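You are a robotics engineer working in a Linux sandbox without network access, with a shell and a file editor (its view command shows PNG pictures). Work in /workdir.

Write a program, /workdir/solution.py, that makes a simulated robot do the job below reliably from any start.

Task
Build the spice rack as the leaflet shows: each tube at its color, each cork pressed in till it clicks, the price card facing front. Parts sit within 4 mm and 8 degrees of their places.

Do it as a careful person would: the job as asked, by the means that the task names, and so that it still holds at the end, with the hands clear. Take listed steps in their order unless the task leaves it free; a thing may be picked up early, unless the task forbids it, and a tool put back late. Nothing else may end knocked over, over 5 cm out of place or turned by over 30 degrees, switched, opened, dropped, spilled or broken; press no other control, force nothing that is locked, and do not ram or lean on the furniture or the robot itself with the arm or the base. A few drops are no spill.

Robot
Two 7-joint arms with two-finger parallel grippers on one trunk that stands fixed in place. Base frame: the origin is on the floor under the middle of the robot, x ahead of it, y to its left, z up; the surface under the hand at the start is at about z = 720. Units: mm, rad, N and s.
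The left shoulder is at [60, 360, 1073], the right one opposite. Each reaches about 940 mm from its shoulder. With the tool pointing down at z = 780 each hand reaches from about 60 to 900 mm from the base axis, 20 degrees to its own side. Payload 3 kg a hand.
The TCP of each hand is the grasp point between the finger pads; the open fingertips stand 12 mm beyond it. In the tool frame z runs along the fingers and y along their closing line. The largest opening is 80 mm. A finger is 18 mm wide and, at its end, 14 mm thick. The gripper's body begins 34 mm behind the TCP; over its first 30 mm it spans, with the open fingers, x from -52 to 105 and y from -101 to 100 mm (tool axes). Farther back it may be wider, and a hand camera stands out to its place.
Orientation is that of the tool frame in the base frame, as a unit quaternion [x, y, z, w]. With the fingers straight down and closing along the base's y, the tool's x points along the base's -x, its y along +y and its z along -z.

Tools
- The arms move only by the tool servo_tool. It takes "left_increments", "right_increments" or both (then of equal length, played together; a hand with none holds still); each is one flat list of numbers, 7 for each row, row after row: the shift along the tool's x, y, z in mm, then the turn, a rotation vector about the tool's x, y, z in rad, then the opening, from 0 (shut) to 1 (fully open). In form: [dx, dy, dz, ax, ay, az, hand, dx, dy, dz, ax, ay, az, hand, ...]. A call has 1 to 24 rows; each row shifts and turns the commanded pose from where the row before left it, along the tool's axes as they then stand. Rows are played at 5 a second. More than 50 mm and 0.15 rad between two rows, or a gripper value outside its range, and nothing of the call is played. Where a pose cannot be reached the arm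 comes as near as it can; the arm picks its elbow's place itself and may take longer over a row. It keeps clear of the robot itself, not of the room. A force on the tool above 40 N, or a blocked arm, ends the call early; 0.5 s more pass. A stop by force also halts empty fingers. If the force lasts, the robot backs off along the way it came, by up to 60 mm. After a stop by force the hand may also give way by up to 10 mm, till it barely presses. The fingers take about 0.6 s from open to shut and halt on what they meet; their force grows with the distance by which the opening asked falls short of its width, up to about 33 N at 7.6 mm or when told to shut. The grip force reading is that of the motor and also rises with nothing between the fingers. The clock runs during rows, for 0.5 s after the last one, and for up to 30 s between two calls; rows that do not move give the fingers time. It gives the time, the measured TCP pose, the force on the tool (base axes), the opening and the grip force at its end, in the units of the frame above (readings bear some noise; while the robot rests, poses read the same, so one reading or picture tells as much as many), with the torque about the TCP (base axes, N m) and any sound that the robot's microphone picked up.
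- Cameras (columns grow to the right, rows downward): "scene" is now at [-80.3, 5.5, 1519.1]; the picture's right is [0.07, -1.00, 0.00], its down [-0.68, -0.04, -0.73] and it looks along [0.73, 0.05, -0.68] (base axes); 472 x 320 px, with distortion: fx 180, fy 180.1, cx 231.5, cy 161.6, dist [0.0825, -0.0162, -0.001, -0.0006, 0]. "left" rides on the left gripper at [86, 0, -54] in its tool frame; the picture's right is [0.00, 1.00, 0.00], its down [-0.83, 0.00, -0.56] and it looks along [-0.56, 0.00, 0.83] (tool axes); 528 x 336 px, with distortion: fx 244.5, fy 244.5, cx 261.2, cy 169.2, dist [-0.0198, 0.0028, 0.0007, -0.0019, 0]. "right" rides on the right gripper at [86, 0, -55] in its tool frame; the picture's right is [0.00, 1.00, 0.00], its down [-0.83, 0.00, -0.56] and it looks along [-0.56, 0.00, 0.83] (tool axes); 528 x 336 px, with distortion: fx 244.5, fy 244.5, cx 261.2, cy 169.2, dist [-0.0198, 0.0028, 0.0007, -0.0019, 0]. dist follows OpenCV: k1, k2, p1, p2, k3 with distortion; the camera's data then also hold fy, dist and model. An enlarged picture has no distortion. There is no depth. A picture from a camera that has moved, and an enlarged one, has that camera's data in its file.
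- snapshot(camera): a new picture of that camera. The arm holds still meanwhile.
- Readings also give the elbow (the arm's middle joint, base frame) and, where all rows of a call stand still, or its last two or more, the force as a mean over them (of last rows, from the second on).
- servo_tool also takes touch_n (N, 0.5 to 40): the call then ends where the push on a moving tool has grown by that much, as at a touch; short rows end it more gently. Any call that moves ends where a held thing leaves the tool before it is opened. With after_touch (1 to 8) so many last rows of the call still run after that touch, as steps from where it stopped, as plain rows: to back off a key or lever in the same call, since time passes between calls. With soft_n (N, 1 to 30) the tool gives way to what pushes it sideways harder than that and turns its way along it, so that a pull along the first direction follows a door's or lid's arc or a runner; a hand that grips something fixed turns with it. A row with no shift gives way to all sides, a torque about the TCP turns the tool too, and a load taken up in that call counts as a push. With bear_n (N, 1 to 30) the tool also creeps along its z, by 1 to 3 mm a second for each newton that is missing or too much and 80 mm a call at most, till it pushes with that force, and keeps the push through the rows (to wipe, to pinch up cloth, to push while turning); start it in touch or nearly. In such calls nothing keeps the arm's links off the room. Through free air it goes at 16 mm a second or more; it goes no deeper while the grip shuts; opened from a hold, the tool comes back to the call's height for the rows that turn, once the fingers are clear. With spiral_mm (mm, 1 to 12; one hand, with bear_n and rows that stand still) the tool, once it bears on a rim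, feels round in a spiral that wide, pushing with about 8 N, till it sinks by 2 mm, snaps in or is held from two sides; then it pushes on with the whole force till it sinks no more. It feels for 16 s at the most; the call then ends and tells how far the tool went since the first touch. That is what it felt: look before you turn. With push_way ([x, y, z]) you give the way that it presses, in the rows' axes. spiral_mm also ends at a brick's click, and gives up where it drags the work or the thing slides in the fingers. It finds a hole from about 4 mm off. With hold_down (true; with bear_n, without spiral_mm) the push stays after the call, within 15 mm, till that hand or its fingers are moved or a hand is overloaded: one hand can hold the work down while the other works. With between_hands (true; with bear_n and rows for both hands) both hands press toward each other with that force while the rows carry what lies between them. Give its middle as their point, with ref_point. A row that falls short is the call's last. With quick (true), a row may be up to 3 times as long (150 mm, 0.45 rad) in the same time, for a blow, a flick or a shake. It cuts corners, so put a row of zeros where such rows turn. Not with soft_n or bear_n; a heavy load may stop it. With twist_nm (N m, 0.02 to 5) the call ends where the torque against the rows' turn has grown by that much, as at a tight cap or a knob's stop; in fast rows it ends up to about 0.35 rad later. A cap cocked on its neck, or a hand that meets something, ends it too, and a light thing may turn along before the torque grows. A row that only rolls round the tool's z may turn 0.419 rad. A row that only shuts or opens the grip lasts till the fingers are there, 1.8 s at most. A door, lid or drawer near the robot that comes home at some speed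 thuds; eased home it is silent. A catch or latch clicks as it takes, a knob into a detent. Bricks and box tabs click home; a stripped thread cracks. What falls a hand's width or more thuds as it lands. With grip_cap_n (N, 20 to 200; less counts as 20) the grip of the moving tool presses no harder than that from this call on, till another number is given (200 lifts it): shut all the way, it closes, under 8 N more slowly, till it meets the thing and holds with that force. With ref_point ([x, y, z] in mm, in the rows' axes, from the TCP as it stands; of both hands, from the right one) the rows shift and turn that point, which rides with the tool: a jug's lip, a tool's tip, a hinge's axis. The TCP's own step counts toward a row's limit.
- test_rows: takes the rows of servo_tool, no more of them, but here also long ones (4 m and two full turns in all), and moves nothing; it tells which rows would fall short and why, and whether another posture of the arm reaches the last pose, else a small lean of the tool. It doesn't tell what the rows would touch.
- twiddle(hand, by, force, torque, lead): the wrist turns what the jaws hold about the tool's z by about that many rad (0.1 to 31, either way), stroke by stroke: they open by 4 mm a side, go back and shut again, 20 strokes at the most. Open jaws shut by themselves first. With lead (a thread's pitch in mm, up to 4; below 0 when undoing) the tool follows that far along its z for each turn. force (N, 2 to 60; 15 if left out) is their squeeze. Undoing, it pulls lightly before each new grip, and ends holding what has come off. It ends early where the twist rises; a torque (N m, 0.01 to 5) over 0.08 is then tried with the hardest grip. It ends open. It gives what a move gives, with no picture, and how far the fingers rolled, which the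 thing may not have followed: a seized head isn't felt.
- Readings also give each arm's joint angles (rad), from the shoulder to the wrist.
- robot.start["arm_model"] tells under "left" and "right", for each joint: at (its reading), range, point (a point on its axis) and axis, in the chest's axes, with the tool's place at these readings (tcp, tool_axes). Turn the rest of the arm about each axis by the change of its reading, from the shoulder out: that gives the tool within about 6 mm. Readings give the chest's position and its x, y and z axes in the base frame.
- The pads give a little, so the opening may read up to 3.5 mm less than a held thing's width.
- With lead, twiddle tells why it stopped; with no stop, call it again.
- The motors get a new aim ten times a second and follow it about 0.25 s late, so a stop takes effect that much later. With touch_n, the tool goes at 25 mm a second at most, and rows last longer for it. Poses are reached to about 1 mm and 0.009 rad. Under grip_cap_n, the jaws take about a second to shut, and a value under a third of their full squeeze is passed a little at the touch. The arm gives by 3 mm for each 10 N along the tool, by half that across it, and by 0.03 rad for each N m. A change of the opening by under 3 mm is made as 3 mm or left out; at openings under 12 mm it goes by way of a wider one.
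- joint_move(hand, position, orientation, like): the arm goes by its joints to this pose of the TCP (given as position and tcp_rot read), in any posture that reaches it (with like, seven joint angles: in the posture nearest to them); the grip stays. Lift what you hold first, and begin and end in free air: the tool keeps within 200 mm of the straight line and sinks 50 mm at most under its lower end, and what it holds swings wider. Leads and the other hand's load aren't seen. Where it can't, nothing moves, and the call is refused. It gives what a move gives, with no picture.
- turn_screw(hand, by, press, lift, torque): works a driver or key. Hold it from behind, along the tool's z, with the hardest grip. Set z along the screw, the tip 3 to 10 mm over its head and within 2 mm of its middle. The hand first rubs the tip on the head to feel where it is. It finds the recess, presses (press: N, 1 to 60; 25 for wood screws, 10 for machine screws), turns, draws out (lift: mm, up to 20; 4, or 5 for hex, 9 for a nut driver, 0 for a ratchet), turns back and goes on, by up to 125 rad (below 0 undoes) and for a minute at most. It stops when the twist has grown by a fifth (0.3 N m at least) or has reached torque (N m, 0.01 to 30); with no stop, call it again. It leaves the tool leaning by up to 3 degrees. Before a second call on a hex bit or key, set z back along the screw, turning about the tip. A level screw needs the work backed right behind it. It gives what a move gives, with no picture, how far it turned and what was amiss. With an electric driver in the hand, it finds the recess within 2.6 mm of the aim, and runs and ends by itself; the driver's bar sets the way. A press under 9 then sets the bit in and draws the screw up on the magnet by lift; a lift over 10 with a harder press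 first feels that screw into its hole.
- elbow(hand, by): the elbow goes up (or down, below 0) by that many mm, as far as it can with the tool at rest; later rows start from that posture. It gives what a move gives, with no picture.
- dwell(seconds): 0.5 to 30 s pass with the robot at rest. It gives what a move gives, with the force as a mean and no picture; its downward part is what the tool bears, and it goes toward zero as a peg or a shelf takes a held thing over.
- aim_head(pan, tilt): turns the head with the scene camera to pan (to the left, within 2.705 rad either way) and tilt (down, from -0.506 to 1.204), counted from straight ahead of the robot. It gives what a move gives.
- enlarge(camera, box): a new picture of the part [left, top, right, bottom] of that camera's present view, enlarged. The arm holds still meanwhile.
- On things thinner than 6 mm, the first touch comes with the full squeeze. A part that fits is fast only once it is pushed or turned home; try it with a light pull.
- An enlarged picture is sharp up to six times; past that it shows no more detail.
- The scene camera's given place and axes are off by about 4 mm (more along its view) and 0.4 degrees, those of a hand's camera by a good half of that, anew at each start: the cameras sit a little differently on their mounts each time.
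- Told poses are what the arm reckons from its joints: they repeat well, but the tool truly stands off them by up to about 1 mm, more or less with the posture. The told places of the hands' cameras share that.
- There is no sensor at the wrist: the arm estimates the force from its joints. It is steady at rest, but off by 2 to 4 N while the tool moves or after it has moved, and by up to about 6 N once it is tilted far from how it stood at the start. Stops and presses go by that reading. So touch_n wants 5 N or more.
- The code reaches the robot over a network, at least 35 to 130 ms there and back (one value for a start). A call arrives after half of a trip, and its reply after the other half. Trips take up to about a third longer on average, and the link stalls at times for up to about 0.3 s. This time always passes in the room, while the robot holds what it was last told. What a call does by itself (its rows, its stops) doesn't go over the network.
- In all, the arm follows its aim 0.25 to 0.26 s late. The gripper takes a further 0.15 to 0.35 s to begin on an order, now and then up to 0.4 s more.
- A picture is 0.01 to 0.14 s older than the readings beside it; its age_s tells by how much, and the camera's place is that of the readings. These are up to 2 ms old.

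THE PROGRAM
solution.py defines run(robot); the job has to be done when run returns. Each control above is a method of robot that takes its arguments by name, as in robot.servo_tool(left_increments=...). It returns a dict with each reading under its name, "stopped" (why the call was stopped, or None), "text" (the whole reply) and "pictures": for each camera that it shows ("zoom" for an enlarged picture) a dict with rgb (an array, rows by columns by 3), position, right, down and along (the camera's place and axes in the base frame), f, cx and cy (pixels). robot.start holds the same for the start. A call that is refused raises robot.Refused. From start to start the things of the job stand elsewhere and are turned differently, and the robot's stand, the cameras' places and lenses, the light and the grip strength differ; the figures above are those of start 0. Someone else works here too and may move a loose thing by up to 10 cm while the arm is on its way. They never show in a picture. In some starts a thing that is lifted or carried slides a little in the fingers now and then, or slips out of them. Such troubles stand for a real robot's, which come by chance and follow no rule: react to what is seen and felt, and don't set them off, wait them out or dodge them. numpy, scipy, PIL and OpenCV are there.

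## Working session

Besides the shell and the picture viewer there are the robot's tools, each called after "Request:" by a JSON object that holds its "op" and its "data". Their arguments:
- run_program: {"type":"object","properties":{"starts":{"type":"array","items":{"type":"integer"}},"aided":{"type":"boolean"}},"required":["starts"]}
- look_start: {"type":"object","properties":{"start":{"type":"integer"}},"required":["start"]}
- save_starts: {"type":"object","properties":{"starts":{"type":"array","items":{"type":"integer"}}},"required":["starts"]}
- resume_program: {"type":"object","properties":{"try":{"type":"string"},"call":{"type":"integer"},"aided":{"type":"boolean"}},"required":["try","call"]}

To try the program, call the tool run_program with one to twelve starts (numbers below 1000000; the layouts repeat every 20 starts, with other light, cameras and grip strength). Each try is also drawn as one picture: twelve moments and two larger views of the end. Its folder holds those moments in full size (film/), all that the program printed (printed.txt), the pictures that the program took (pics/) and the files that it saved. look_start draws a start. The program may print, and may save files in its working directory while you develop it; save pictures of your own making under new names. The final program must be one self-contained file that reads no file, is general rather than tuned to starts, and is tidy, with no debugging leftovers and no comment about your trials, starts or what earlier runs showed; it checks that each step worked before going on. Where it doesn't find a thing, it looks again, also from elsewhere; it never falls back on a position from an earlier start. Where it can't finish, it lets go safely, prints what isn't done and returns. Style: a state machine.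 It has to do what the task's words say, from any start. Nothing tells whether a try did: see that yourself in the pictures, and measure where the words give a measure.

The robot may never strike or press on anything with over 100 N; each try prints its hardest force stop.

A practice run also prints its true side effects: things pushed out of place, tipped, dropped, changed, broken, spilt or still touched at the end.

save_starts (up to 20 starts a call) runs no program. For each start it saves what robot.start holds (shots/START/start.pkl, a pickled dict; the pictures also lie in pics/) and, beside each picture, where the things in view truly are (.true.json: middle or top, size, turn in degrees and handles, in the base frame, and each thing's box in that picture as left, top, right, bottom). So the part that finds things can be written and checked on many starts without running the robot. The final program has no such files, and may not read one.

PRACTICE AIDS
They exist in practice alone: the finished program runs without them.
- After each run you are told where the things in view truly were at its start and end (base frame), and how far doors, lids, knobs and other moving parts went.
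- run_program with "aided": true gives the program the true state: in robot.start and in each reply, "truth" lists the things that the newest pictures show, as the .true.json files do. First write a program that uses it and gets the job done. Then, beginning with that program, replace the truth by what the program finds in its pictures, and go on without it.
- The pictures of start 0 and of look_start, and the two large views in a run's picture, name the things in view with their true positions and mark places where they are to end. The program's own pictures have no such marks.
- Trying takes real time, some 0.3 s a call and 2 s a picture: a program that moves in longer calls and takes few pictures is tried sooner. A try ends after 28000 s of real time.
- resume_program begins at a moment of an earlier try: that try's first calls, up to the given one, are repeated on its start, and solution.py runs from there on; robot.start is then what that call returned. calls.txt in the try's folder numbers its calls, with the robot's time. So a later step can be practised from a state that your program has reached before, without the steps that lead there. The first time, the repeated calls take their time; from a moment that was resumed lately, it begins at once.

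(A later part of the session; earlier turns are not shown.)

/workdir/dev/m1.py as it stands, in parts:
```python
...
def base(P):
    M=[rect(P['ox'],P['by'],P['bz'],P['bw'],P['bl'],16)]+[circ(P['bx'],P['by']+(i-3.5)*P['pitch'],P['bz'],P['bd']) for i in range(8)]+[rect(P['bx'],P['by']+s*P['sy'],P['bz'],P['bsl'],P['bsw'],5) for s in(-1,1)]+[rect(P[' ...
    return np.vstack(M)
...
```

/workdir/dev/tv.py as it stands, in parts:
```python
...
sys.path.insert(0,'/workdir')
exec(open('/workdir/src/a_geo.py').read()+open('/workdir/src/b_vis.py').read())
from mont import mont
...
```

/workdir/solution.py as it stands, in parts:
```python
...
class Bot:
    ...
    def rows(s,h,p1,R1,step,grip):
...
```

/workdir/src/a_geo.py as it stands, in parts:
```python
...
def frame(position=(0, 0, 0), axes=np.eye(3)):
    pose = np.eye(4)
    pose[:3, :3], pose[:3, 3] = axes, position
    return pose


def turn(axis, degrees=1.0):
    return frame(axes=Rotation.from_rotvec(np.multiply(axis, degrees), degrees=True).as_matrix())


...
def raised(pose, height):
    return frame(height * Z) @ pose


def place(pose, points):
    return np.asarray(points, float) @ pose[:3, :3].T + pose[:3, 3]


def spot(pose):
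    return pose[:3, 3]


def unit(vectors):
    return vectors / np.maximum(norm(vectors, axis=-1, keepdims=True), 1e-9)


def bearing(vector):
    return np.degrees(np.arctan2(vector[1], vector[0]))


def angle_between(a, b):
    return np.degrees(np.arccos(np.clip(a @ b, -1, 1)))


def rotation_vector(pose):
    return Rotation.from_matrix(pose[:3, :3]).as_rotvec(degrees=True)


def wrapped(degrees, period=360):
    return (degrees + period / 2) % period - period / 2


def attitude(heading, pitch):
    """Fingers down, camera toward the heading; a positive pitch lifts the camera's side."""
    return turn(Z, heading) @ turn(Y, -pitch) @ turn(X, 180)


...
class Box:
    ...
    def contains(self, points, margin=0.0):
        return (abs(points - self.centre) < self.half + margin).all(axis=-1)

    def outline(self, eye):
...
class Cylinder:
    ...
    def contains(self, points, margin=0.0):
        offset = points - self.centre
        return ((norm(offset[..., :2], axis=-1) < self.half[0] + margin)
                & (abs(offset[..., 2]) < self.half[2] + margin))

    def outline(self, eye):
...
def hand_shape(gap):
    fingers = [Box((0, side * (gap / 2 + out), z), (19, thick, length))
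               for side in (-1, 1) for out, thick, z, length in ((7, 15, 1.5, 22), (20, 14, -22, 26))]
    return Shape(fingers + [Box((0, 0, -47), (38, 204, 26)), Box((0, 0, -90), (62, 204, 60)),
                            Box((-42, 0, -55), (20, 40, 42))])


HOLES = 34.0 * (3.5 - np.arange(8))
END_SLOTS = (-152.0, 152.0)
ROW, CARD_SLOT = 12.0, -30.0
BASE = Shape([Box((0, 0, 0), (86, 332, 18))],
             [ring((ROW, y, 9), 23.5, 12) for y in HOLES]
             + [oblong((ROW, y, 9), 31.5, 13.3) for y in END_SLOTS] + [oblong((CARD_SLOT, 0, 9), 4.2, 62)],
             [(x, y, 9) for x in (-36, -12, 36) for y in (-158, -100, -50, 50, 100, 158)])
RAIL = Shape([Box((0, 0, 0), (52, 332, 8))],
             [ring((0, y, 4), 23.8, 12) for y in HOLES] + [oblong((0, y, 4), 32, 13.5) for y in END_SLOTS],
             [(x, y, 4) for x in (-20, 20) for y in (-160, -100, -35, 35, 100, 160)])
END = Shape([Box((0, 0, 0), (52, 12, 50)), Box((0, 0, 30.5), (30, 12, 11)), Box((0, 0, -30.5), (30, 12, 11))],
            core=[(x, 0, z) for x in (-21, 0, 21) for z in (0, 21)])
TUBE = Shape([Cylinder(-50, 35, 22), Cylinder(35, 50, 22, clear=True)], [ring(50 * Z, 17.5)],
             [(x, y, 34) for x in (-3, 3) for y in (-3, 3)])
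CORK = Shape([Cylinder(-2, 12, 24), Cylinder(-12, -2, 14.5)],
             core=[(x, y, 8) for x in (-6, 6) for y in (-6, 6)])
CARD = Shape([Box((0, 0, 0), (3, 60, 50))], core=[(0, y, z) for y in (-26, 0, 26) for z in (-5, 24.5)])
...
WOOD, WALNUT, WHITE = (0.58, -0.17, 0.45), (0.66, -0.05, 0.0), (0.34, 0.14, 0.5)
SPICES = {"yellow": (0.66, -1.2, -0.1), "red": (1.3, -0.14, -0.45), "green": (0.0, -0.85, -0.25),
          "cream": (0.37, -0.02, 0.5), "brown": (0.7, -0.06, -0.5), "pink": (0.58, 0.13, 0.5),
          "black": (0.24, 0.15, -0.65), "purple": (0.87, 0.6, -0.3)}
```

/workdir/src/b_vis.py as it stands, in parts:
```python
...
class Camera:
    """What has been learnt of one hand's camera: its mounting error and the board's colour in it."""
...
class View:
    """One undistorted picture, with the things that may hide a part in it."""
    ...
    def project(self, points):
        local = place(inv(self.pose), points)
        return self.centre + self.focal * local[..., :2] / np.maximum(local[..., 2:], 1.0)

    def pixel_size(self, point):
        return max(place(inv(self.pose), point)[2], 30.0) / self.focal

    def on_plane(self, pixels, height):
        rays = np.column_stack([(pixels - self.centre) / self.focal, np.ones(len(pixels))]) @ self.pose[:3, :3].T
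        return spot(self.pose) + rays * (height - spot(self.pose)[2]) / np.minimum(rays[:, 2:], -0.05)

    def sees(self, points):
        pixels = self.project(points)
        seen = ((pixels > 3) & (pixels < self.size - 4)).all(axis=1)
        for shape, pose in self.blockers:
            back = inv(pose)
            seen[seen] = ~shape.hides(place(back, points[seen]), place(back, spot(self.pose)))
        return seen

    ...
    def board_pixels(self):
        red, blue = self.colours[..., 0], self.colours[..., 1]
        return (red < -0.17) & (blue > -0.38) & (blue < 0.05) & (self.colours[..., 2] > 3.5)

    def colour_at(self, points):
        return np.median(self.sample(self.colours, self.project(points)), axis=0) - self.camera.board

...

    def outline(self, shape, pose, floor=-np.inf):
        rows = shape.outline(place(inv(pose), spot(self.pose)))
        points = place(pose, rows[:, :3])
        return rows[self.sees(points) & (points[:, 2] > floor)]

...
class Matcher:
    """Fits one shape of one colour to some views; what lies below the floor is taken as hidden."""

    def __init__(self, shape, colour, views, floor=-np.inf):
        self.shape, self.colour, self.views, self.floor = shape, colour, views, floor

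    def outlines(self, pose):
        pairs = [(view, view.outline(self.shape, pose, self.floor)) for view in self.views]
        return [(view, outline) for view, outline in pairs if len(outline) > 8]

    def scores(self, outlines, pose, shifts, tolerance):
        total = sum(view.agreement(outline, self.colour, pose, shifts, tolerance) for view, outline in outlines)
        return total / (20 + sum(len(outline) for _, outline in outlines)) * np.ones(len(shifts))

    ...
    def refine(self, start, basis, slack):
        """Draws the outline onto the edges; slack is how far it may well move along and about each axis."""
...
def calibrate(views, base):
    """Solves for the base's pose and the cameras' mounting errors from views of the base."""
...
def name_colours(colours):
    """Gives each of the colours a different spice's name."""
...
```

View /tmp/a.png

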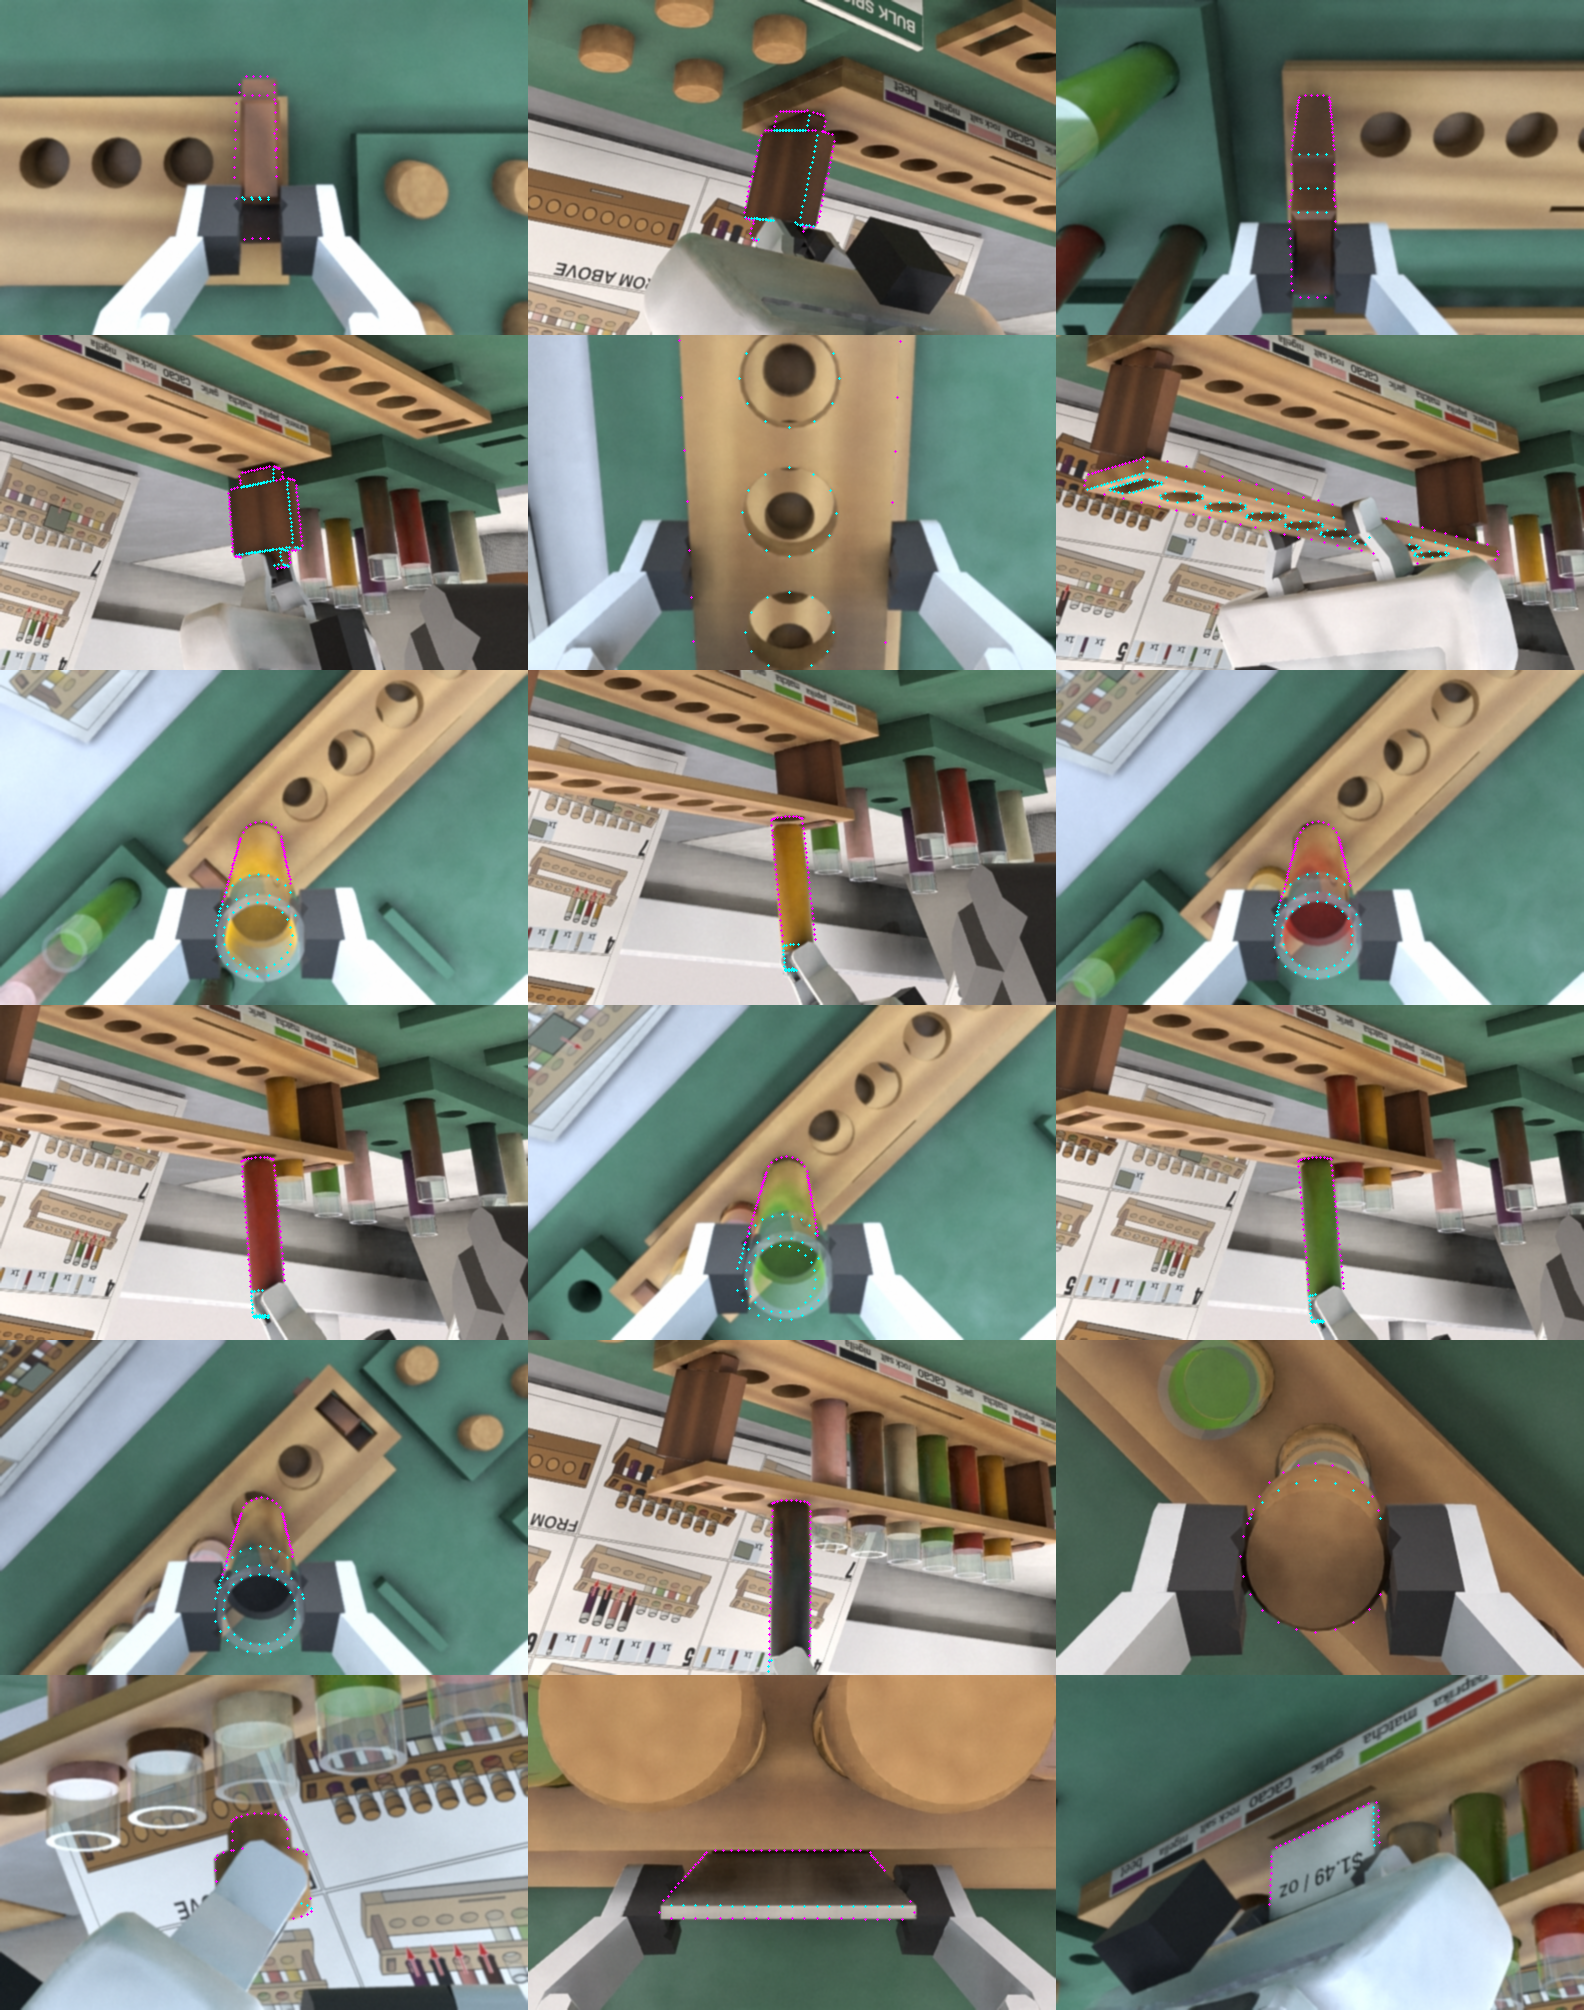

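```bash
cd /workdir/src; python3 - <<'E'
s=open('b_vis.py').read()
s=s.replace('''    def sees(self, points):
        pixels = self.project(points)
        seen = ((pixels > 3) & (pixels < self.size - 4)).all(axis=1)
        for shape, pose in self.blockers:''','''    def sees(self, points, others=()):
        pixels = self.project(points)
        seen = ((pixels > 3) & (pixels < self.size - 4)).all(axis=1)
        for shape, pose in [*self.blockers, *others]:''')
s=s.replace('''    def outline(self, shape, pose, floor=-np.inf):''','''    def outline(self, shape, pose, floor=-np.inf, others=()):''')
s=s.replace('''rows[self.sees(points) & (points[:, 2] > floor)]''','''rows[self.sees(points, others) & (points[:, 2] > floor)]''')
s=s.replace('''    """Fits one shape of one colour to some views; what lies below the floor is taken as hidden."""

    def __init__(self, shape, colour, views, floor=-np.inf):
        self.shape, self.colour, self.views, self.floor = shape, colour, views, floor
''','''    """Fits a shape of one colour to some views; the floor and the other shapes may hide some of it."""

    def __init__(self, shape, colour, views, floor=-np.inf, others=()):
        self.shape, self.colour, self.views = shape, colour, views
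        self.floor, self.others = floor, others
''')
s=s.replace('view.outline(self.shape, pose, self.floor))','view.outline(self.shape, pose, self.floor, self.others))')
open('b_vis.py','w').write(s)
E
cat > c_arm.py <<'E'
# ---------------------------------------------------------------- moving

class Trouble(Exception):
    """A move was refused, stopped or fell short."""


class Link:
    """The robot's controls and their newest readings."""

    def __init__(self, robot):
        self.robot, self.readings = robot, robot.start

    def move(self, **arguments):
        try:
            self.readings = self.robot.servo_tool(**arguments)
        except self.robot.Refused as refusal:
            raise Trouble(str(refusal)) from refusal
        return self.readings

    def picture(self, side, box):
        return self.robot.enlarge(camera=side, box=box)["pictures"]["zoom"]


class Arm:
    ROWS, ROW_TURN, FULL_GAP = 24, 8.0, 80.0
    WRIST, WRIST_OFFSET, STRETCH = 207.0, 88.0, 719.0

    def __init__(self, link, side):
        self.link, self.side = link, side
        self.sign = 1 if side == "left" else -1
        start = link.readings
        self.shoulder = np.add(start["chest position"], start["arm_model"][side]["point"][0])
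        self.camera = Camera(np.eye(4))
        self.lens = View(start["pictures"][side], Camera(np.eye(4)))
        self.mount = inv(self.pose) @ self.lens.told
        self.aim, self.opening = self.pose, self.FULL_GAP
        self.heard = ""

    @property
    def pose(self):
        readings = self.link.readings
        return frame(readings[self.side + "_position"], Rotation.from_quat(readings[self.side + "_tcp_rot"]).as_matrix())

    @property
    def gap(self):
        return self.link.readings[self.side + "_finger_gap"]

    def bearing_to(self, point):
        return bearing(point - self.shoulder)

    def spare_reach(self, pose):
        """How much farther the arm could stretch at this pose."""
        fingers = pose[:3, 2]
        wrist = spot(pose) - self.WRIST * fingers - self.shoulder
        return self.STRETCH - np.hypot(wrist @ fingers, norm(np.cross(wrist, fingers)) - self.WRIST_OFFSET)

    def coordinates(self, pose):
        """Position, lean from the vertical and twist about it, the twist wound within the wrist's range."""
        lean = unit(np.cross(-Z, pose[:3, 2])) * angle_between(-Z, pose[:3, 2])
        twist = bearing(-(turn(-lean) @ pose)[:3, 0])
        middle = self.bearing_to(spot(pose)) - 55 * self.sign
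        return np.array([*spot(pose), *lean, middle + wrapped(twist - middle)])

    def rows_to(self, target, step):
        start, end = self.coordinates(self.aim), self.coordinates(target)
        change = end - start
        count = int(max(norm(change[:3]) / step, (norm(change[3:6]) + abs(change[6])) / self.ROW_TURN)) + 1
        poses = [frame(c[:3]) @ turn(c[3:6]) @ attitude(c[6] + 180, 0) for c in np.linspace(start, end, count + 1)]
        steps = [inv(before) @ after for before, after in zip(poses, poses[1:])]
        return [[*spot(s), *np.radians(rotation_vector(s))] for s in steps]

    def play(self, rows, **options):
        """Plays rows of increments; tells whether something stopped them."""
        self.heard = ""
        for first in range(0, len(rows), self.ROWS):
            flat = [float(v) for row in rows[first:first + self.ROWS] for v in (*row, self.opening / self.FULL_GAP)]
            reply = self.link.move(**{self.side + "_increments": flat}, **options)
            self.heard += " ".join(text for text in reply["text"].splitlines() if text.startswith("heard"))
            if reply["stopped"]:
                return True
        return False

    def reckon(self, target):
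        """Updates the estimate of the commanded pose; tells whether the tool is at the target."""
        error = inv(target) @ self.pose
        arrived = norm(spot(error)) < 3 and norm(rotation_vector(error)) < 2
        self.aim = target @ frame(0.4 * spot(error)) @ turn(0.4 * rotation_vector(error)) if arrived else self.pose
        return arrived

    def go(self, target, step=45.0, exact=True):
        for _ in range(2):
            stopped = self.play(self.rows_to(target, step))
            arrived = self.reckon(target)
            if stopped:
                raise Trouble(self.link.readings["stopped"])
            if arrived or (not exact and norm(spot(self.pose) - spot(target)) < 20):
                return
        raise Trouble(f"the {self.side} hand does not reach {np.round(spot(target))}")

    def settle(self, target, point):
        """Goes to the target and trims till the point, which rides with the tool, is there as well."""
        self.go(target, 12.0)
        for _ in range(3):
            miss = point - place(self.pose @ inv(target), point)
            if norm(miss[:2]) < 0.35:
                break
            self.aim = frame(miss) @ self.aim
            self.play([[*miss @ self.pose[:3, :3], 0, 0, 0]])

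    def feel(self, shift, force, step=3.0):
        """Moves by the shift till the push has grown by the force; tells whether it did."""
        target = frame(shift) @ self.aim
        touched = self.play(self.rows_to(target, step), touch_n=force)
        self.aim = frame(spot(self.pose), target[:3, :3]) if touched else target
        return touched

    def grip(self, opening, **options):
        self.opening = opening
        self.play([[0] * 6] * 3, **options)

    def travel(self, target, height):
        """Up to the height, across, and down to the target."""
        here = self.aim
        if norm(spot(target)[:2] - spot(here)[:2]) > 20:
            if spot(here)[2] < height - 5:
                self.go(raised(here, height - spot(here)[2]), exact=False)
            if spot(target)[2] < height - 5:
                self.go(raised(target, height - spot(target)[2]), exact=False)
        self.go(target)

    def box_around(self, point, span):
        """The part of the camera's picture that shows so many mm around the point."""
        self.lens.told = self.pose @ self.mount
        size = self.lens.size
        half = size / 2 * np.clip(span / self.lens.pixel_size(point) / size[1], 1 / 6, 1)
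        middle = np.clip(self.lens.project(point), half, size - half)
        return [int(round(value)) for value in (*middle - half, *middle + half)]


E
cat > d_job.py <<'E'
# ---------------------------------------------------------------- the kit

@dataclass(frozen=True)
class Kind:
    name: str
    shape: Shape
    count: int
    width: float      # between the pads
    room: float       # beside each pad as the fingers come and go
    sunk: float       # how deep it stands in its holder
    symmetry: float   # the least turn about the vertical that leaves it looking the same; 0 if round
    grips: tuple      # heading against the part, pitch, and the grasp point ahead of and above its middle


ENDS = Kind("end", END, 2, 12, 10, 12, 180, ((0, 12, 2, 24), (0, 40, -10, 16)))
RAILS = Kind("rail", RAIL, 1, 52, 10, 0, 180, ((-90, 25, 0, 4), (90, 25, 0, 4)))
TUBES = Kind("tube", TUBE, 8, 22, 5, 26, 0, ((0, 30, -3, 42),))
CORKS = Kind("cork", CORK, 8, 24, 5, 10, 0, ((0, 35, -4, 13),))
CARDS = Kind("card", CARD, 1, 60, 8, 16, 180, ((0, 40, -3, 15),))
COLOURS = {"end": WALNUT, "rail": WOOD, "cork": WOOD, "card": WHITE, **SPICES}


@dataclass(eq=False)
class Place:
    """Where a part goes; depth is its way from the mouth to the seat."""
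    name: str
    kind: Kind
    pose: np.ndarray
    depth: float
    in_rack: bool = True
    attempts: int = 0


@dataclass(eq=False)
class Part:
    name: str
    kind: Kind
    pose: np.ndarray
    home: Place
    at: Place = None


@dataclass
class Transfer:
    part: Part
    goal: Place
    arm: Arm
    hold: np.ndarray    # the part in the tool's frame
    pick: np.ndarray    # the part's pose as it is taken
    seat: np.ndarray    # and as it is to end
    misses: int = 0


class State(Enum):
    SURVEY = auto()
    CHOOSE = auto()
    SEARCH = auto()
    LOCATE = auto()
    GRASP = auto()
    CARRY = auto()
    ALIGN = auto()
    INSERT = auto()
    PRESS = auto()
    RELEASE = auto()
    VERIFY = auto()
    RECOVER = auto()
    INSPECT = auto()
    FINISH = auto()


TABLE_HEIGHT = 720.0
LOOKOUTS = ((540, 220, 1020), (480, 380, 1060), (620, 160, 1060))
SEEN = 0.3
TOUCH = 7.0
LOOK_HEIGHT = 55.0
NUDGES = ((0, 0), (0, 0), (1.2, 0), (-1.2, 0), (0, 1.2), (0, -1.2))


# ---------------------------------------------------------------- the job

class Builder:
    def __init__(self, robot):
        self.link = Link(robot)
        self.arms = [Arm(self.link, "left"), Arm(self.link, "right")]
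        self.base = self.ground = self.job = None
        self.parts, self.places = [], []
        self.troubles = 0

    def run(self):
        state = State.SURVEY
        while state:
            try:
                state = getattr(self, state.name.lower())()
            except Trouble as trouble:
                print(f"{state.name.lower()}: {trouble}")
                self.troubles += 1
                state = None if state is State.FINISH else State.RECOVER if self.troubles < 10 else State.FINISH

    # ---- looking

    @property
    def board(self):
        return spot(self.base)[2] + BASE.low[2]

    def other(self, arm):
        return self.arms[arm is self.arms[0]]

    def look(self, arm, point=None, span=np.inf):
        point = place(arm.pose, 100 * Z) if point is None else point
        picture = self.link.picture(arm.side, arm.box_around(point, span))
        return View(picture, arm.camera, [(hand_shape(each.gap), each.pose) for each in self.arms])

    def matcher(self, part, views, floor=-np.inf):
        others = [(each.kind.shape, each.pose) for each in self.parts if each is not part and each.pose is not None]
        return Matcher(part.kind.shape, COLOURS[part.name], views, floor, others)

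    def travel(self, arm, target):
        arm.travel(target, self.board + 165)

    def stand_by(self, arm):
        """Takes the arm to its side, from where its camera overlooks the rack."""
        station = self.base @ frame((-235, 370 * arm.sign, 210)) @ attitude(180 - 55 * arm.sign, -45)
        if norm(spot(arm.pose) - spot(station)) > 5:
            self.travel(arm, station)

    def look_down(self, arm, point, heading, height=300):
        pose = frame((point[0], point[1], self.board + height)) @ attitude(heading, 30) @ frame(-spot(arm.mount))
        self.travel(arm, pose)
        return self.look(arm, np.array([point[0], point[1], self.board]), 0.95 * height)

    def find_board(self, views):
        """Learns the board's colour in each camera; gives a grid of the points on it."""
        corners = []
        for view in views:
            mask = cv2.morphologyEx(view.board_pixels().astype(np.uint8), cv2.MORPH_OPEN, np.ones((5, 5)))
            count, labels, stats, _ = cv2.connectedComponentsWithStats(mask)
            if count < 2 or stats[1:, cv2.CC_STAT_AREA].max() < 0.03 * mask.size:
                return None
            board = labels == 1 + stats[1:, cv2.CC_STAT_AREA].argmax()
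            view.camera.board = np.median(view.colours[board], axis=0)
            corners.append(view.on_plane(cv2.convexHull(np.argwhere(board)[:, ::-1])[:, 0], TABLE_HEIGHT + 10))
        low, high = np.vstack(corners).min(axis=0), np.vstack(corners).max(axis=0)
        return np.array([(x, y, 0) for x in np.arange(low[0], high[0], 4) for y in np.arange(low[1], high[1], 4)])

    def find_base(self, views):
        matcher = Matcher(BASE, WOOD, views)
        points = np.vstack([self.ground[::3] + (TABLE_HEIGHT + height) * Z for height in (0, 18, 36)])
        seeds = matcher.seeds(points, [turn(Z, heading) for heading in range(-40, 41, 4)])[:6]
        fits = [matcher.fit(seed, (12, 20, 12, 0, 0, 2), (5, 5, 5, 0, 0, 2), count=1, grid=4) for seed in seeds]
        best = max(fits, key=lambda fit: fit.score, default=None)
        return best.pose if best and best.score > SEEN else None

    def find_standing(self, kind, views):
        """The poses of parts of this kind that stand in their holders, leaving out the known ones."""
        known = [(BASE, self.base)] + [(part.kind.shape, part.pose) for part in self.parts if part.pose is not None]
        height = self.board - kind.shape.low[2] + (12 if kind is RAILS else 1)
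        points = self.ground + height * Z
        for shape, pose in known:
            points = points[~shape.contains(place(inv(pose), points * (1, 1, 0) + spot(pose) * Z), 8)]
        matcher = Matcher(kind.shape, COLOURS.get(kind.name), views, height + kind.shape.low[2] + kind.sunk, known)
        spin = np.degrees(8 / kind.shape.high[:2].max())
        rests = [turn(Z, heading) for heading in np.arange(-90, 90, spin)] if kind.symmetry else [np.eye(4)]
        spans = (8, 8, 0, 0, 0, spin if kind.symmetry else 0)
        guesses = [matcher.guesses(seed, frame(spot(seed)), spans, 1)[0]
                   for seed in matcher.seeds(points, rests)[:12 * kind.count]]
        slack = (3, 3, 3, 0, 0, 3 if kind.symmetry else 0)
        fits = [matcher.refine(guess, frame(spot(guess)), slack) for guess in guesses]
        poses = []
        for fit in sorted(fits, key=lambda fit: -fit.score):
            if fit.score > SEEN and not any(kind.shape.contains(spot(inv(pose) @ fit.pose), 14) for pose in poses):
                poses.append(fit.pose)
        return poses[:kind.count - sum(part.kind is kind for part in self.parts)]

    def read_labels(self, views):
        """The colours of the swatches on the base's front, hole by hole."""
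        colours = []
        for y in HOLES:
            points = place(self.base, [(BASE.low[0], y + along, z) for along in range(-10, 11, 2) for z in (3.2, 4, 4.8)])
            colours.append(np.mean([view.colour_at(points) for view in views if view.sees(points).all()], axis=0))
        return name_colours(colours)

    def spice_colour(self, pose, views):
        points = place(pose, TUBE.core)
        return np.mean([view.colour_at(points) for view in views if view.sees(points).all()], axis=0)

    def list_places(self, labels):
        """The rack's places in the order of the leaflet's steps."""
        def seat(x, y, z):
            return self.base @ frame((x, y, BASE.high[2] + z))

        holes = dict(zip(labels, HOLES))
        return ([Place("end", ENDS, seat(ROW, y, 25), 11) for y in END_SLOTS]
                + [Place("rail", RAILS, seat(ROW, 0, 54), 11)]
                + [Place(name, TUBES, seat(ROW, holes[name], 38), 70) for name in SPICES]
                + [Place("cork", CORKS, seat(ROW, y, 90), 10) for y in HOLES]
                + [Place("card", CARDS, seat(CARD_SLOT, 0, 13), 12)])

    # ---- planning

    def plan(self, part, goal):
        """A transfer by an arm and a grip that reach both the part and the goal, or None."""
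        kind = part.kind
        for arm in sorted(self.arms, key=lambda arm: norm(spot(part.pose) - arm.shoulder)):
            for heading, pitch, ahead, above in kind.grips:
                hold = inv(turn(Z, heading) @ frame((ahead, 0, above)) @ attitude(0, pitch))
                pick, seat = self.facing(part.pose, kind, arm), self.facing(goal.pose, kind, arm, goal.in_rack)
                if min(arm.spare_reach(pose @ inv(hold)) for pose in (pick, seat)) > 5:
                    return Transfer(part, goal, arm, hold, pick, seat)
        return None

    def facing(self, pose, kind, arm, in_rack=False):
        """The same pose, turned within the part's symmetry so that it suits the arm."""
        heading = arm.bearing_to(spot(pose))
        if in_rack and not kind.symmetry:
            outermost = arm.sign * spot(inv(self.base) @ pose)[1] > HOLES[0] - 10
            heading = bearing(self.base[:3, 0]) - arm.sign * (45 if outermost else 55)
        spin = heading - bearing(pose[:3, 0])
        return pose @ turn(Z, kind.symmetry * round(spin / kind.symmetry) if kind.symmetry else spin)

    def relay(self, spares, goal):
        """A transfer to an empty holder from which the other arm can take the part on to the goal."""
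        taken = [part.at for part in self.parts]
        for home in [part.home for part in self.parts if part.name == goal.name and part.home not in taken]:
            if self.plan(Part(goal.name, goal.kind, home.pose, home), goal):
                return next(filter(None, (self.plan(part, home) for part in spares)), None)
        return None

    def clear_height(self, job):
        """How high the part's foot has to be to pass over what stands near its way."""
        way = np.linspace(spot(job.pick), spot(job.seat), 20)[:, :2]
        tops = [spot(pose)[2] + job.part.kind.shape.low[2] + depth
                for pose, depth in ((job.pick, job.part.kind.sunk), (job.seat, job.goal.depth))]
        for part in self.parts:
            if part is not job.part and part.pose is not None:
                near = norm(part.kind.shape.high[:2]) + norm(job.part.kind.shape.high[:2]) + 15
                if norm(way - spot(part.pose)[:2], axis=1).min() < near:
                    tops.append(spot(part.pose)[2] + part.kind.shape.high[2])
        return max(tops) + 25

    def holding(self):
        return self.job.arm.opening == 0 and abs(self.job.arm.gap - self.job.part.kind.width) < 4

    def short_of_seat(self):
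        job = self.job
        return spot(job.arm.pose @ job.hold)[2] - spot(job.seat)[2]

    # ---- the states

    def survey(self):
        for x, y, z in LOOKOUTS:
            for arm in sorted(self.arms, key=lambda arm: arm.sign * spot(arm.pose)[1]):
                arm.travel(frame((x, arm.sign * y, z)) @ attitude(180, -10), z)
            wide = [self.look(arm) for arm in self.arms]
            self.ground = self.find_board(wide)
            self.base = None if self.ground is None else self.find_base(wide)
            if self.base is not None:
                break
        else:
            return State.FINISH
        fronts = [self.look(arm, spot(self.base), 250) for arm in self.arms]
        for arm in self.arms:
            self.stand_by(arm)
        sides, tops = [self.look(arm, spot(self.base), 210) for arm in self.arms], []
        middle = self.ground.mean(axis=0)
        for arm in self.arms:
            outer = (middle[0], arm.sign * (arm.sign * self.ground[:, 1]).max() - arm.sign * 170)
            tops.append(self.look_down(arm, outer, 0))
            tops.append(self.look_down(arm, (middle[0], spot(self.base)[1] + 40 * arm.sign), -45 * arm.sign, 270))
            self.stand_by(arm)
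        self.base, _ = calibrate(fronts + sides + tops, self.base)
        self.places = self.list_places(self.read_labels(fronts))
        for kind in (RAILS, ENDS, CARDS, CORKS, TUBES):
            poses = self.find_standing(kind, tops + wide)
            names = name_colours([self.spice_colour(pose, tops) for pose in poses]) if kind is TUBES else [kind.name] * 8
            for name, pose in zip(names, poses):
                home = Place(name, kind, pose, kind.sunk, in_rack=False)
                self.parts.append(Part(name, kind, pose, home, home))
        return State.CHOOSE

    def choose(self):
        taken = [part.at for part in self.parts]
        goal = next((each for each in self.places if each not in taken), None)
        if goal is None:
            return State.INSPECT
        goal.attempts += 1
        if goal.attempts > 6:
            return State.FINISH
        spares = sorted((part for part in self.parts
                         if part.name == goal.name and part.pose is not None and part.at not in self.places),
                        key=lambda part: abs(spot(inv(goal.pose) @ part.pose)[1]))
        self.job = next(filter(None, (self.plan(part, goal) for part in spares)), None) or self.relay(spares, goal)
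        return State.LOCATE if self.job else State.SEARCH

    def search(self):
        return State.FINISH

    def locate(self):
        job = self.job
        part, arm, kind = job.part, job.arm, job.part.kind
        self.stand_by(self.other(arm))
        arm.opening = min(kind.width + 2 * kind.room + 6, arm.FULL_GAP)
        self.travel(arm, raised(job.pick @ inv(job.hold), LOOK_HEIGHT))
        view = self.look(arm, spot(part.pose), 2 * kind.shape.high[:2].max() + 60)
        spin = 3 if kind.symmetry else 0
        fit = self.matcher(part, [view], spot(part.pose)[2] + kind.shape.low[2] + kind.sunk).fit(
            part.pose, (8, 8, 0, 0, 0, spin), (3, 3, 0.5, 0, 0, spin))
        if fit.score < SEEN:
            part.pose = part.at = None
            return State.SEARCH
        part.pose, job.pick = fit.pose, self.facing(fit.pose, kind, arm)
        if part.at:
            part.at.pose = fit.pose
        return State.GRASP

    def grasp(self):
        job = self.job
        arm, target = job.arm, job.pick @ inv(job.hold)
        arm.go(raised(target, 30), 20)
        if arm.feel(spot(target) - spot(arm.aim), 12, 5):
            raise Trouble(f"the fingers met something at the {job.part.name}")
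        grasped = arm.pose
        arm.grip(0, grip_cap_n=20 if job.part.kind is CARDS else 200)
        if not self.holding():
            raise Trouble(f"the fingers missed the {job.part.name}")
        job.hold = frame((spot(inv(grasped) @ job.pick) - spot(job.hold)) * (1, 0, 1)) @ job.hold
        job.part.at = None
        return State.CARRY

    def carry(self):
        job = self.job
        job.arm.go(raised(job.arm.aim, job.part.kind.sunk + 8), 8)
        height = self.clear_height(job) - job.part.kind.shape.low[2] + spot(inv(job.hold))[2]
        job.arm.travel(raised(job.seat, job.goal.depth + 25) @ inv(job.hold), height)
        return State.ALIGN

    def align(self):
        job = self.job
        arm, kind = job.arm, job.part.kind
        if not self.holding():
            raise Trouble(f"the {job.part.name} has left the fingers")
        expected = arm.pose @ job.hold
        span = 2 * kind.shape.radius + 50
        views = [self.look(arm, spot(expected), span - 2 * kind.shape.high[2]),
                 self.look(self.other(arm), spot(expected), min(span, 230))]
        fit = self.matcher(job.part, views).fit(expected, (16, 0, 20, 0, 22, 0), (5, 0.5, 5, 0.15, 5, 0.15), arm.pose)
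        if fit.score > SEEN:
            job.hold = inv(arm.pose) @ fit.pose
        if arm.spare_reach(job.seat @ inv(job.hold)) < 0 or job.misses >= len(NUDGES):
            if not job.goal.in_rack:
                return State.FINISH
            job.pick, job.goal, job.misses = job.seat, job.part.home, 0
            job.seat = self.facing(job.goal.pose, kind, arm)
            return State.CARRY
        return State.INSERT

    def insert(self):
        job = self.job
        arm, kind = job.arm, job.part.kind
        above = raised(job.seat @ frame((*NUDGES[job.misses], 0)), job.goal.depth + 5)
        arm.settle(above @ inv(job.hold), place(above, kind.shape.low * Z))
        arm.feel(-Z * (self.short_of_seat() + (-4 if kind is CARDS else 4)), TOUCH)
        if not self.holding():
            raise Trouble(f"the {job.part.name} has left the fingers")
        if self.short_of_seat() < 6:
            return State.PRESS if kind is CORKS and job.goal.in_rack else State.RELEASE
        job.misses += 1
        arm.go(raised(arm.aim, job.goal.depth + 20 - self.short_of_seat()), 8)
        return State.ALIGN

    def press(self):
        arm = self.job.arm
        for force in (22, 30):
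            arm.feel(-40 * Z, force, 2)
            if "snap" in arm.heard or "click" in arm.heard:
                break
        return State.RELEASE

    def release(self):
        job = self.job
        job.arm.grip(job.part.kind.width + 2 * job.part.kind.room)
        job.arm.go(raised(job.arm.aim, LOOK_HEIGHT), 15)
        job.part.pose, job.part.at = job.seat, job.goal
        return State.VERIFY

    def verify(self):
        job = self.job
        part, kind = job.part, job.part.kind
        span = 2 * kind.shape.radius + 40
        views = [self.look(arm, spot(job.seat), min(span, 230)) for arm in self.arms]
        floor = spot(job.seat)[2] + kind.shape.low[2] + (job.goal.depth if kind is CORKS else 12 * (kind is not RAILS))
        fit = self.matcher(part, views, floor).fit(job.seat, (2, 2, 12, 0, 0, 0), (2, 2, 2, 2, 2, 2 * bool(kind.symmetry)))
        if fit.score < SEEN:
            print("not seen", part.name)
        if not job.goal.in_rack:
            part.home = job.goal
        return State.CHOOSE

    def recover(self):
        return State.FINISH

    def inspect(self):
        return State.FINISH

    def finish(self):
        if self.base is not None:
            for arm in self.arms:
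                self.stand_by(arm)
        taken = [part.at for part in self.parts]
        missing = [each.name for each in self.places if each not in taken]
        print("not done: " + ", ".join(missing) if missing else "the rack is built")


def run(robot):
    Builder(robot).run()
E
cat > harness.py <<'E'


# ======== practice harness (not part of the final program)
import pickle as _pk, time as _tm, traceback as _tb
np.set_printoptions(precision=1, suppress=True, linewidth=220)
_LOG = open("log.txt", "w"); _PICS = []; _G = {}
def _log(*a):
    print(*a, file=_LOG, flush=True)
def _truth(reply):
    t = reply.get("truth")
    if t is not None: _G["truth"] = t if not isinstance(t, dict) else t["things"]
def _near(name, p):
    name = {"end": "rack end"}.get(name, name)
    c = [t for t in _G.get("truth", []) if name in t["name"]]
    if not c: return None
    t = min(c, key=lambda t: norm(np.array(t["centre"]) - p))
    return t
def _tr(name, p):
    t = _near(name, p)
    return "" if t is None else f"true {t['centre']} yaw {t['yaw']} tilt {t['tilt']} err {p - np.array(t['centre'])}"
class _Spy:
    def __init__(s, r): s.r = r; s.start = r.start; s.Refused = r.Refused; s.n = 0
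    def __getattr__(s, name):
        def call(**k):
            rep = getattr(s.r, name)(**k); s.n += 1; _truth(rep)
            if name == "servo_tool":
                side = "left" if "left_increments" in k else "right"
                extra = [l[:200] for l in rep["text"].split("\n") if not l.startswith(("left", "right", "chest", "head", "clock", "truth"))]
                opts = {a: b for a, b in k.items() if "increments" not in a}
                if extra or opts:
                    _log(f"    #{s.n} t{rep['clock']:.0f} {side[0]} {opts} {rep[side + '_position']} F{rep[side + '_ft_force']} gap {rep[side + '_finger_gap']} {extra}")
            return rep
        return call
_look = Builder.look
def _look2(self, arm, *a, **k):
    pic = {}
    orig = self.link.picture
    def grab(*b):
        p = orig(*b); pic.update(p); return p
    self.link.picture = grab
    v = _look(self, arm, *a, **k); self.link.picture = orig
    v.index = len(_PICS)
    pic["jpg"] = cv2.imencode(".png", np.asarray(pic.pop("rgb"))[..., ::-1])[1]
    pic.update(side=arm.side, hands=[(e.gap, e.pose) for e in self.arms], truth=_G.get("truth"), state=_G.get("state"))
    _PICS.append(pic)
    return v
Builder.look = _look2
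_FITS = []
_fit = Matcher.fit
def _fit2(self, pose, spans, slack, basis=None, **k):
    t = _tm.time(); f = _fit(self, pose, spans, slack, basis, **k)
    shape = [n for n in ("BASE", "RAIL", "END", "TUBE", "CORK", "CARD") if globals()[n] is self.shape][0]
    names = {id(globals()[n]): n for n in ("BASE", "RAIL", "END", "TUBE", "CORK", "CARD")}
    job = _G["b"].job
    name = job.part.name if job else "none"
    _FITS.append(dict(state=_G.get("state"), shape=shape, name=name, colour=self.colour, views=[v.index for v in self.views], floor=self.floor, others=[(names[id(s)], p) for s, p in self.others],
                      pose=pose, spans=spans, slack=slack, basis=basis, k=k, out=f.pose, score=f.score, truth=_near(name, spot(f.pose))))
    d = inv(pose if basis is None else basis) @ f.pose @ inv(pose) @ (pose if basis is None else basis)
    _log(f"  fit{len(_FITS) - 1} {shape} v{[v.index for v in self.views]} s={f.score:.2f} at {spot(f.pose)} d {spot(d)} {rotation_vector(d)} {_tr(name, spot(f.pose))} {_tm.time() - t:.1f}s")
    return f
Matcher.fit = _fit2
def _wrap(name):
    f = getattr(Builder, name)
    def g(self):
        _G["state"] = name; _G["b"] = self
        j = self.job
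        if name in ("locate",): _log(f"== {j.part.name} {j.arm.side} -> {spot(j.seat)} call {self.link.robot.n} t{self.link.readings['clock']:.0f}")
        try: r = f(self)
        except Trouble as e:
            _log("  TROUBLE", name, e, "call", self.link.robot.n); raise
        if name == "survey":
            _log("base", None if self.base is None else (spot(self.base), np.round(rotation_vector(self.base), 2).tolist()), [(np.round(spot(a.camera.correction), 2).tolist(), np.round(rotation_vector(a.camera.correction), 2).tolist()) for a in self.arms])
            for p in self.parts: _log("  part", p.name, spot(p.pose), rotation_vector(p.pose))
            _log("  places", [(p.name, round(spot(p.pose)[1])) for p in self.places])
        if name in ("insert", "press"): _log(f"  {name} -> {r.name} short {self.short_of_seat():.1f} {_tr(j.part.name, spot(j.arm.pose @ j.hold))}")
        if name in ("search", "recover", "inspect"): _log(f"  {name} -> {r and r.name} call {self.link.robot.n}")
        return r
    setattr(Builder, name, g)
for _s in State: _wrap(_s.name.lower())
def run(robot):
    b = Builder(_Spy(robot))
    try: b.run()
    except Exception: print(_tb.format_exc()[-900:]); _log(_tb.format_exc())
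    _log("end", b.link.readings["clock"], "calls", b.link.robot.n)
    _pk.dump(dict(pics=_PICS, fits=_FITS, cams={a.side: (a.camera.correction, a.camera.board) for a in b.arms}, base=b.base), open("data.pkl", "wb"))
E
cat > build.sh <<'E'
cd /workdir/src; cat a_geo.py b_vis.py c_arm.py d_job.py > final.py; cat final.py harness.py $1 > ../solution.py; python3 -m py_compile ../solution.py && wc -l final.py
E
sh build.sh
```

```text
1011 final.py
```

Request:
{"op": "run_program", "data": {"starts": [0], "aided": true}}

```text
start 0: the program ran to its end; ended at 40 s after 21 calls; force stops 0; side effects: none; picture: runs/011_start0/film.png
truly, at the start (base frame, mm): dark rack end middle [672.0, 305.0, 767.0], turned -90.0 degrees; dark rack end middle [672.0, 375.0, 767.0], turned -90.0 degrees; holed rack rail middle [677.0, 70.0, 745.0], turned -90.0 degrees; yellow turmeric tube middle [857.0, 393.0, 779.0], turned -90.0 degrees; red paprika tube middle [767.0, 341.0, 779.0], turned -90.0 degrees; green matcha tube middle [857.0, 289.0, 779.0], turned -90.0 degrees; cream garlic tube middle [767.0, 445.0, 779.0], turned -90.0 degrees; brown cacao tube middle [767.0, 289.0, 779.0], turned -90.0 degrees; pink rock salt tube middle [857.0, 341.0, 779.0], turned -90.0 degrees; black nigella tube middle [767.0, 393.0, 779.0], turned -90.0 degrees; purple beet tube middle [857.0, 445.0, 779.0], turned -90.0 degrees; spice price card middle [667.0, -175.0, 754.0], turned -90.0 degrees; cork stopper middle [747.0, -155.0, 744.0], turned 90.0 degrees; cork stopper middle [747.0, -207.0, 744.0], turned 90.0 degrees; cork stopper middle [747.0, -259.0, 744.0], turned 90.0 degrees; cork stopper middle [747.0, -311.0, 744.0], turned 90.0 degrees
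truly, at the end (base frame, mm): dark rack end middle [672.0, 305.0, 767.0], turned -90.0 degrees; dark rack end middle [672.0, 375.0, 767.0], turned -90.0 degrees; holed rack rail middle [677.0, 70.0, 745.0], turned -90.0 degrees; yellow turmeric tube middle [857.0, 393.0, 779.0], turned -90.0 degrees; red paprika tube middle [767.0, 341.0, 779.0], turned -90.0 degrees; green matcha tube middle [857.0, 289.0, 779.0], turned -90.0 degrees; cream garlic tube middle [767.0, 445.0, 779.0], turned -90.0 degrees; brown cacao tube middle [767.0, 289.0, 779.0], turned -90.0 degrees; pink rock salt tube middle [857.0, 341.0, 779.0], turned -90.0 degrees; black nigella tube middle [767.0, 393.0, 779.0], turned -90.0 degrees; purple beet tube middle [857.0, 445.0, 779.0], turned -90.0 degrees; spice price card middle [667.0, -175.0, 754.0], turned -90.0 degrees; cork stopper middle [747.0, -155.0, 744.0], turned 90.0 degrees; cork stopper middle [747.0, -207.0, 744.0], turned 90.0 degrees; cork stopper middle [747.0, -259.0, 744.0], turned 90.0 degrees; cork stopper middle [747.0, -311.0, 744.0], turned 90.0 degrees
  return _methods._mean(a, axis=axis, dtype=dtype,
  ret = ret.dtype.type(ret / rcount)
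Traceback (most recent call last):
  File "solution.py", line 1093, in run
    try: b.run()
         ~~~~~^^
  File "solution.py", line 690, in run
    state = getattr(self, state.name.lower())()
  File "solution.py", line 1079, in g
    try: r = f(self)
             ~^^^^^^
  File "solution.py", line 871, in survey
    names = name_colours([self.spice_colour(pose, tops) for pose in poses]) if kind is TUBES else [kind.name] * 8
            ~~~~~~~~~~~~^^^^^^^^^^^^^^^^^^^^^^^^^^^^^^^^^^^^^^^^^^^^^^^^^^^
  File "solution.py", line 453, in name_colours
    differences = np.array(colours)[:, None] - np.array(list(SPICES.values()))
                  ~~~~~~~~^^^^^^^^^
ValueError: setting an array element with a sequence. The requested array has an inhomogeneous shape after 1 dimensions. The detected shape was (3,) + inhomogeneous part.
```

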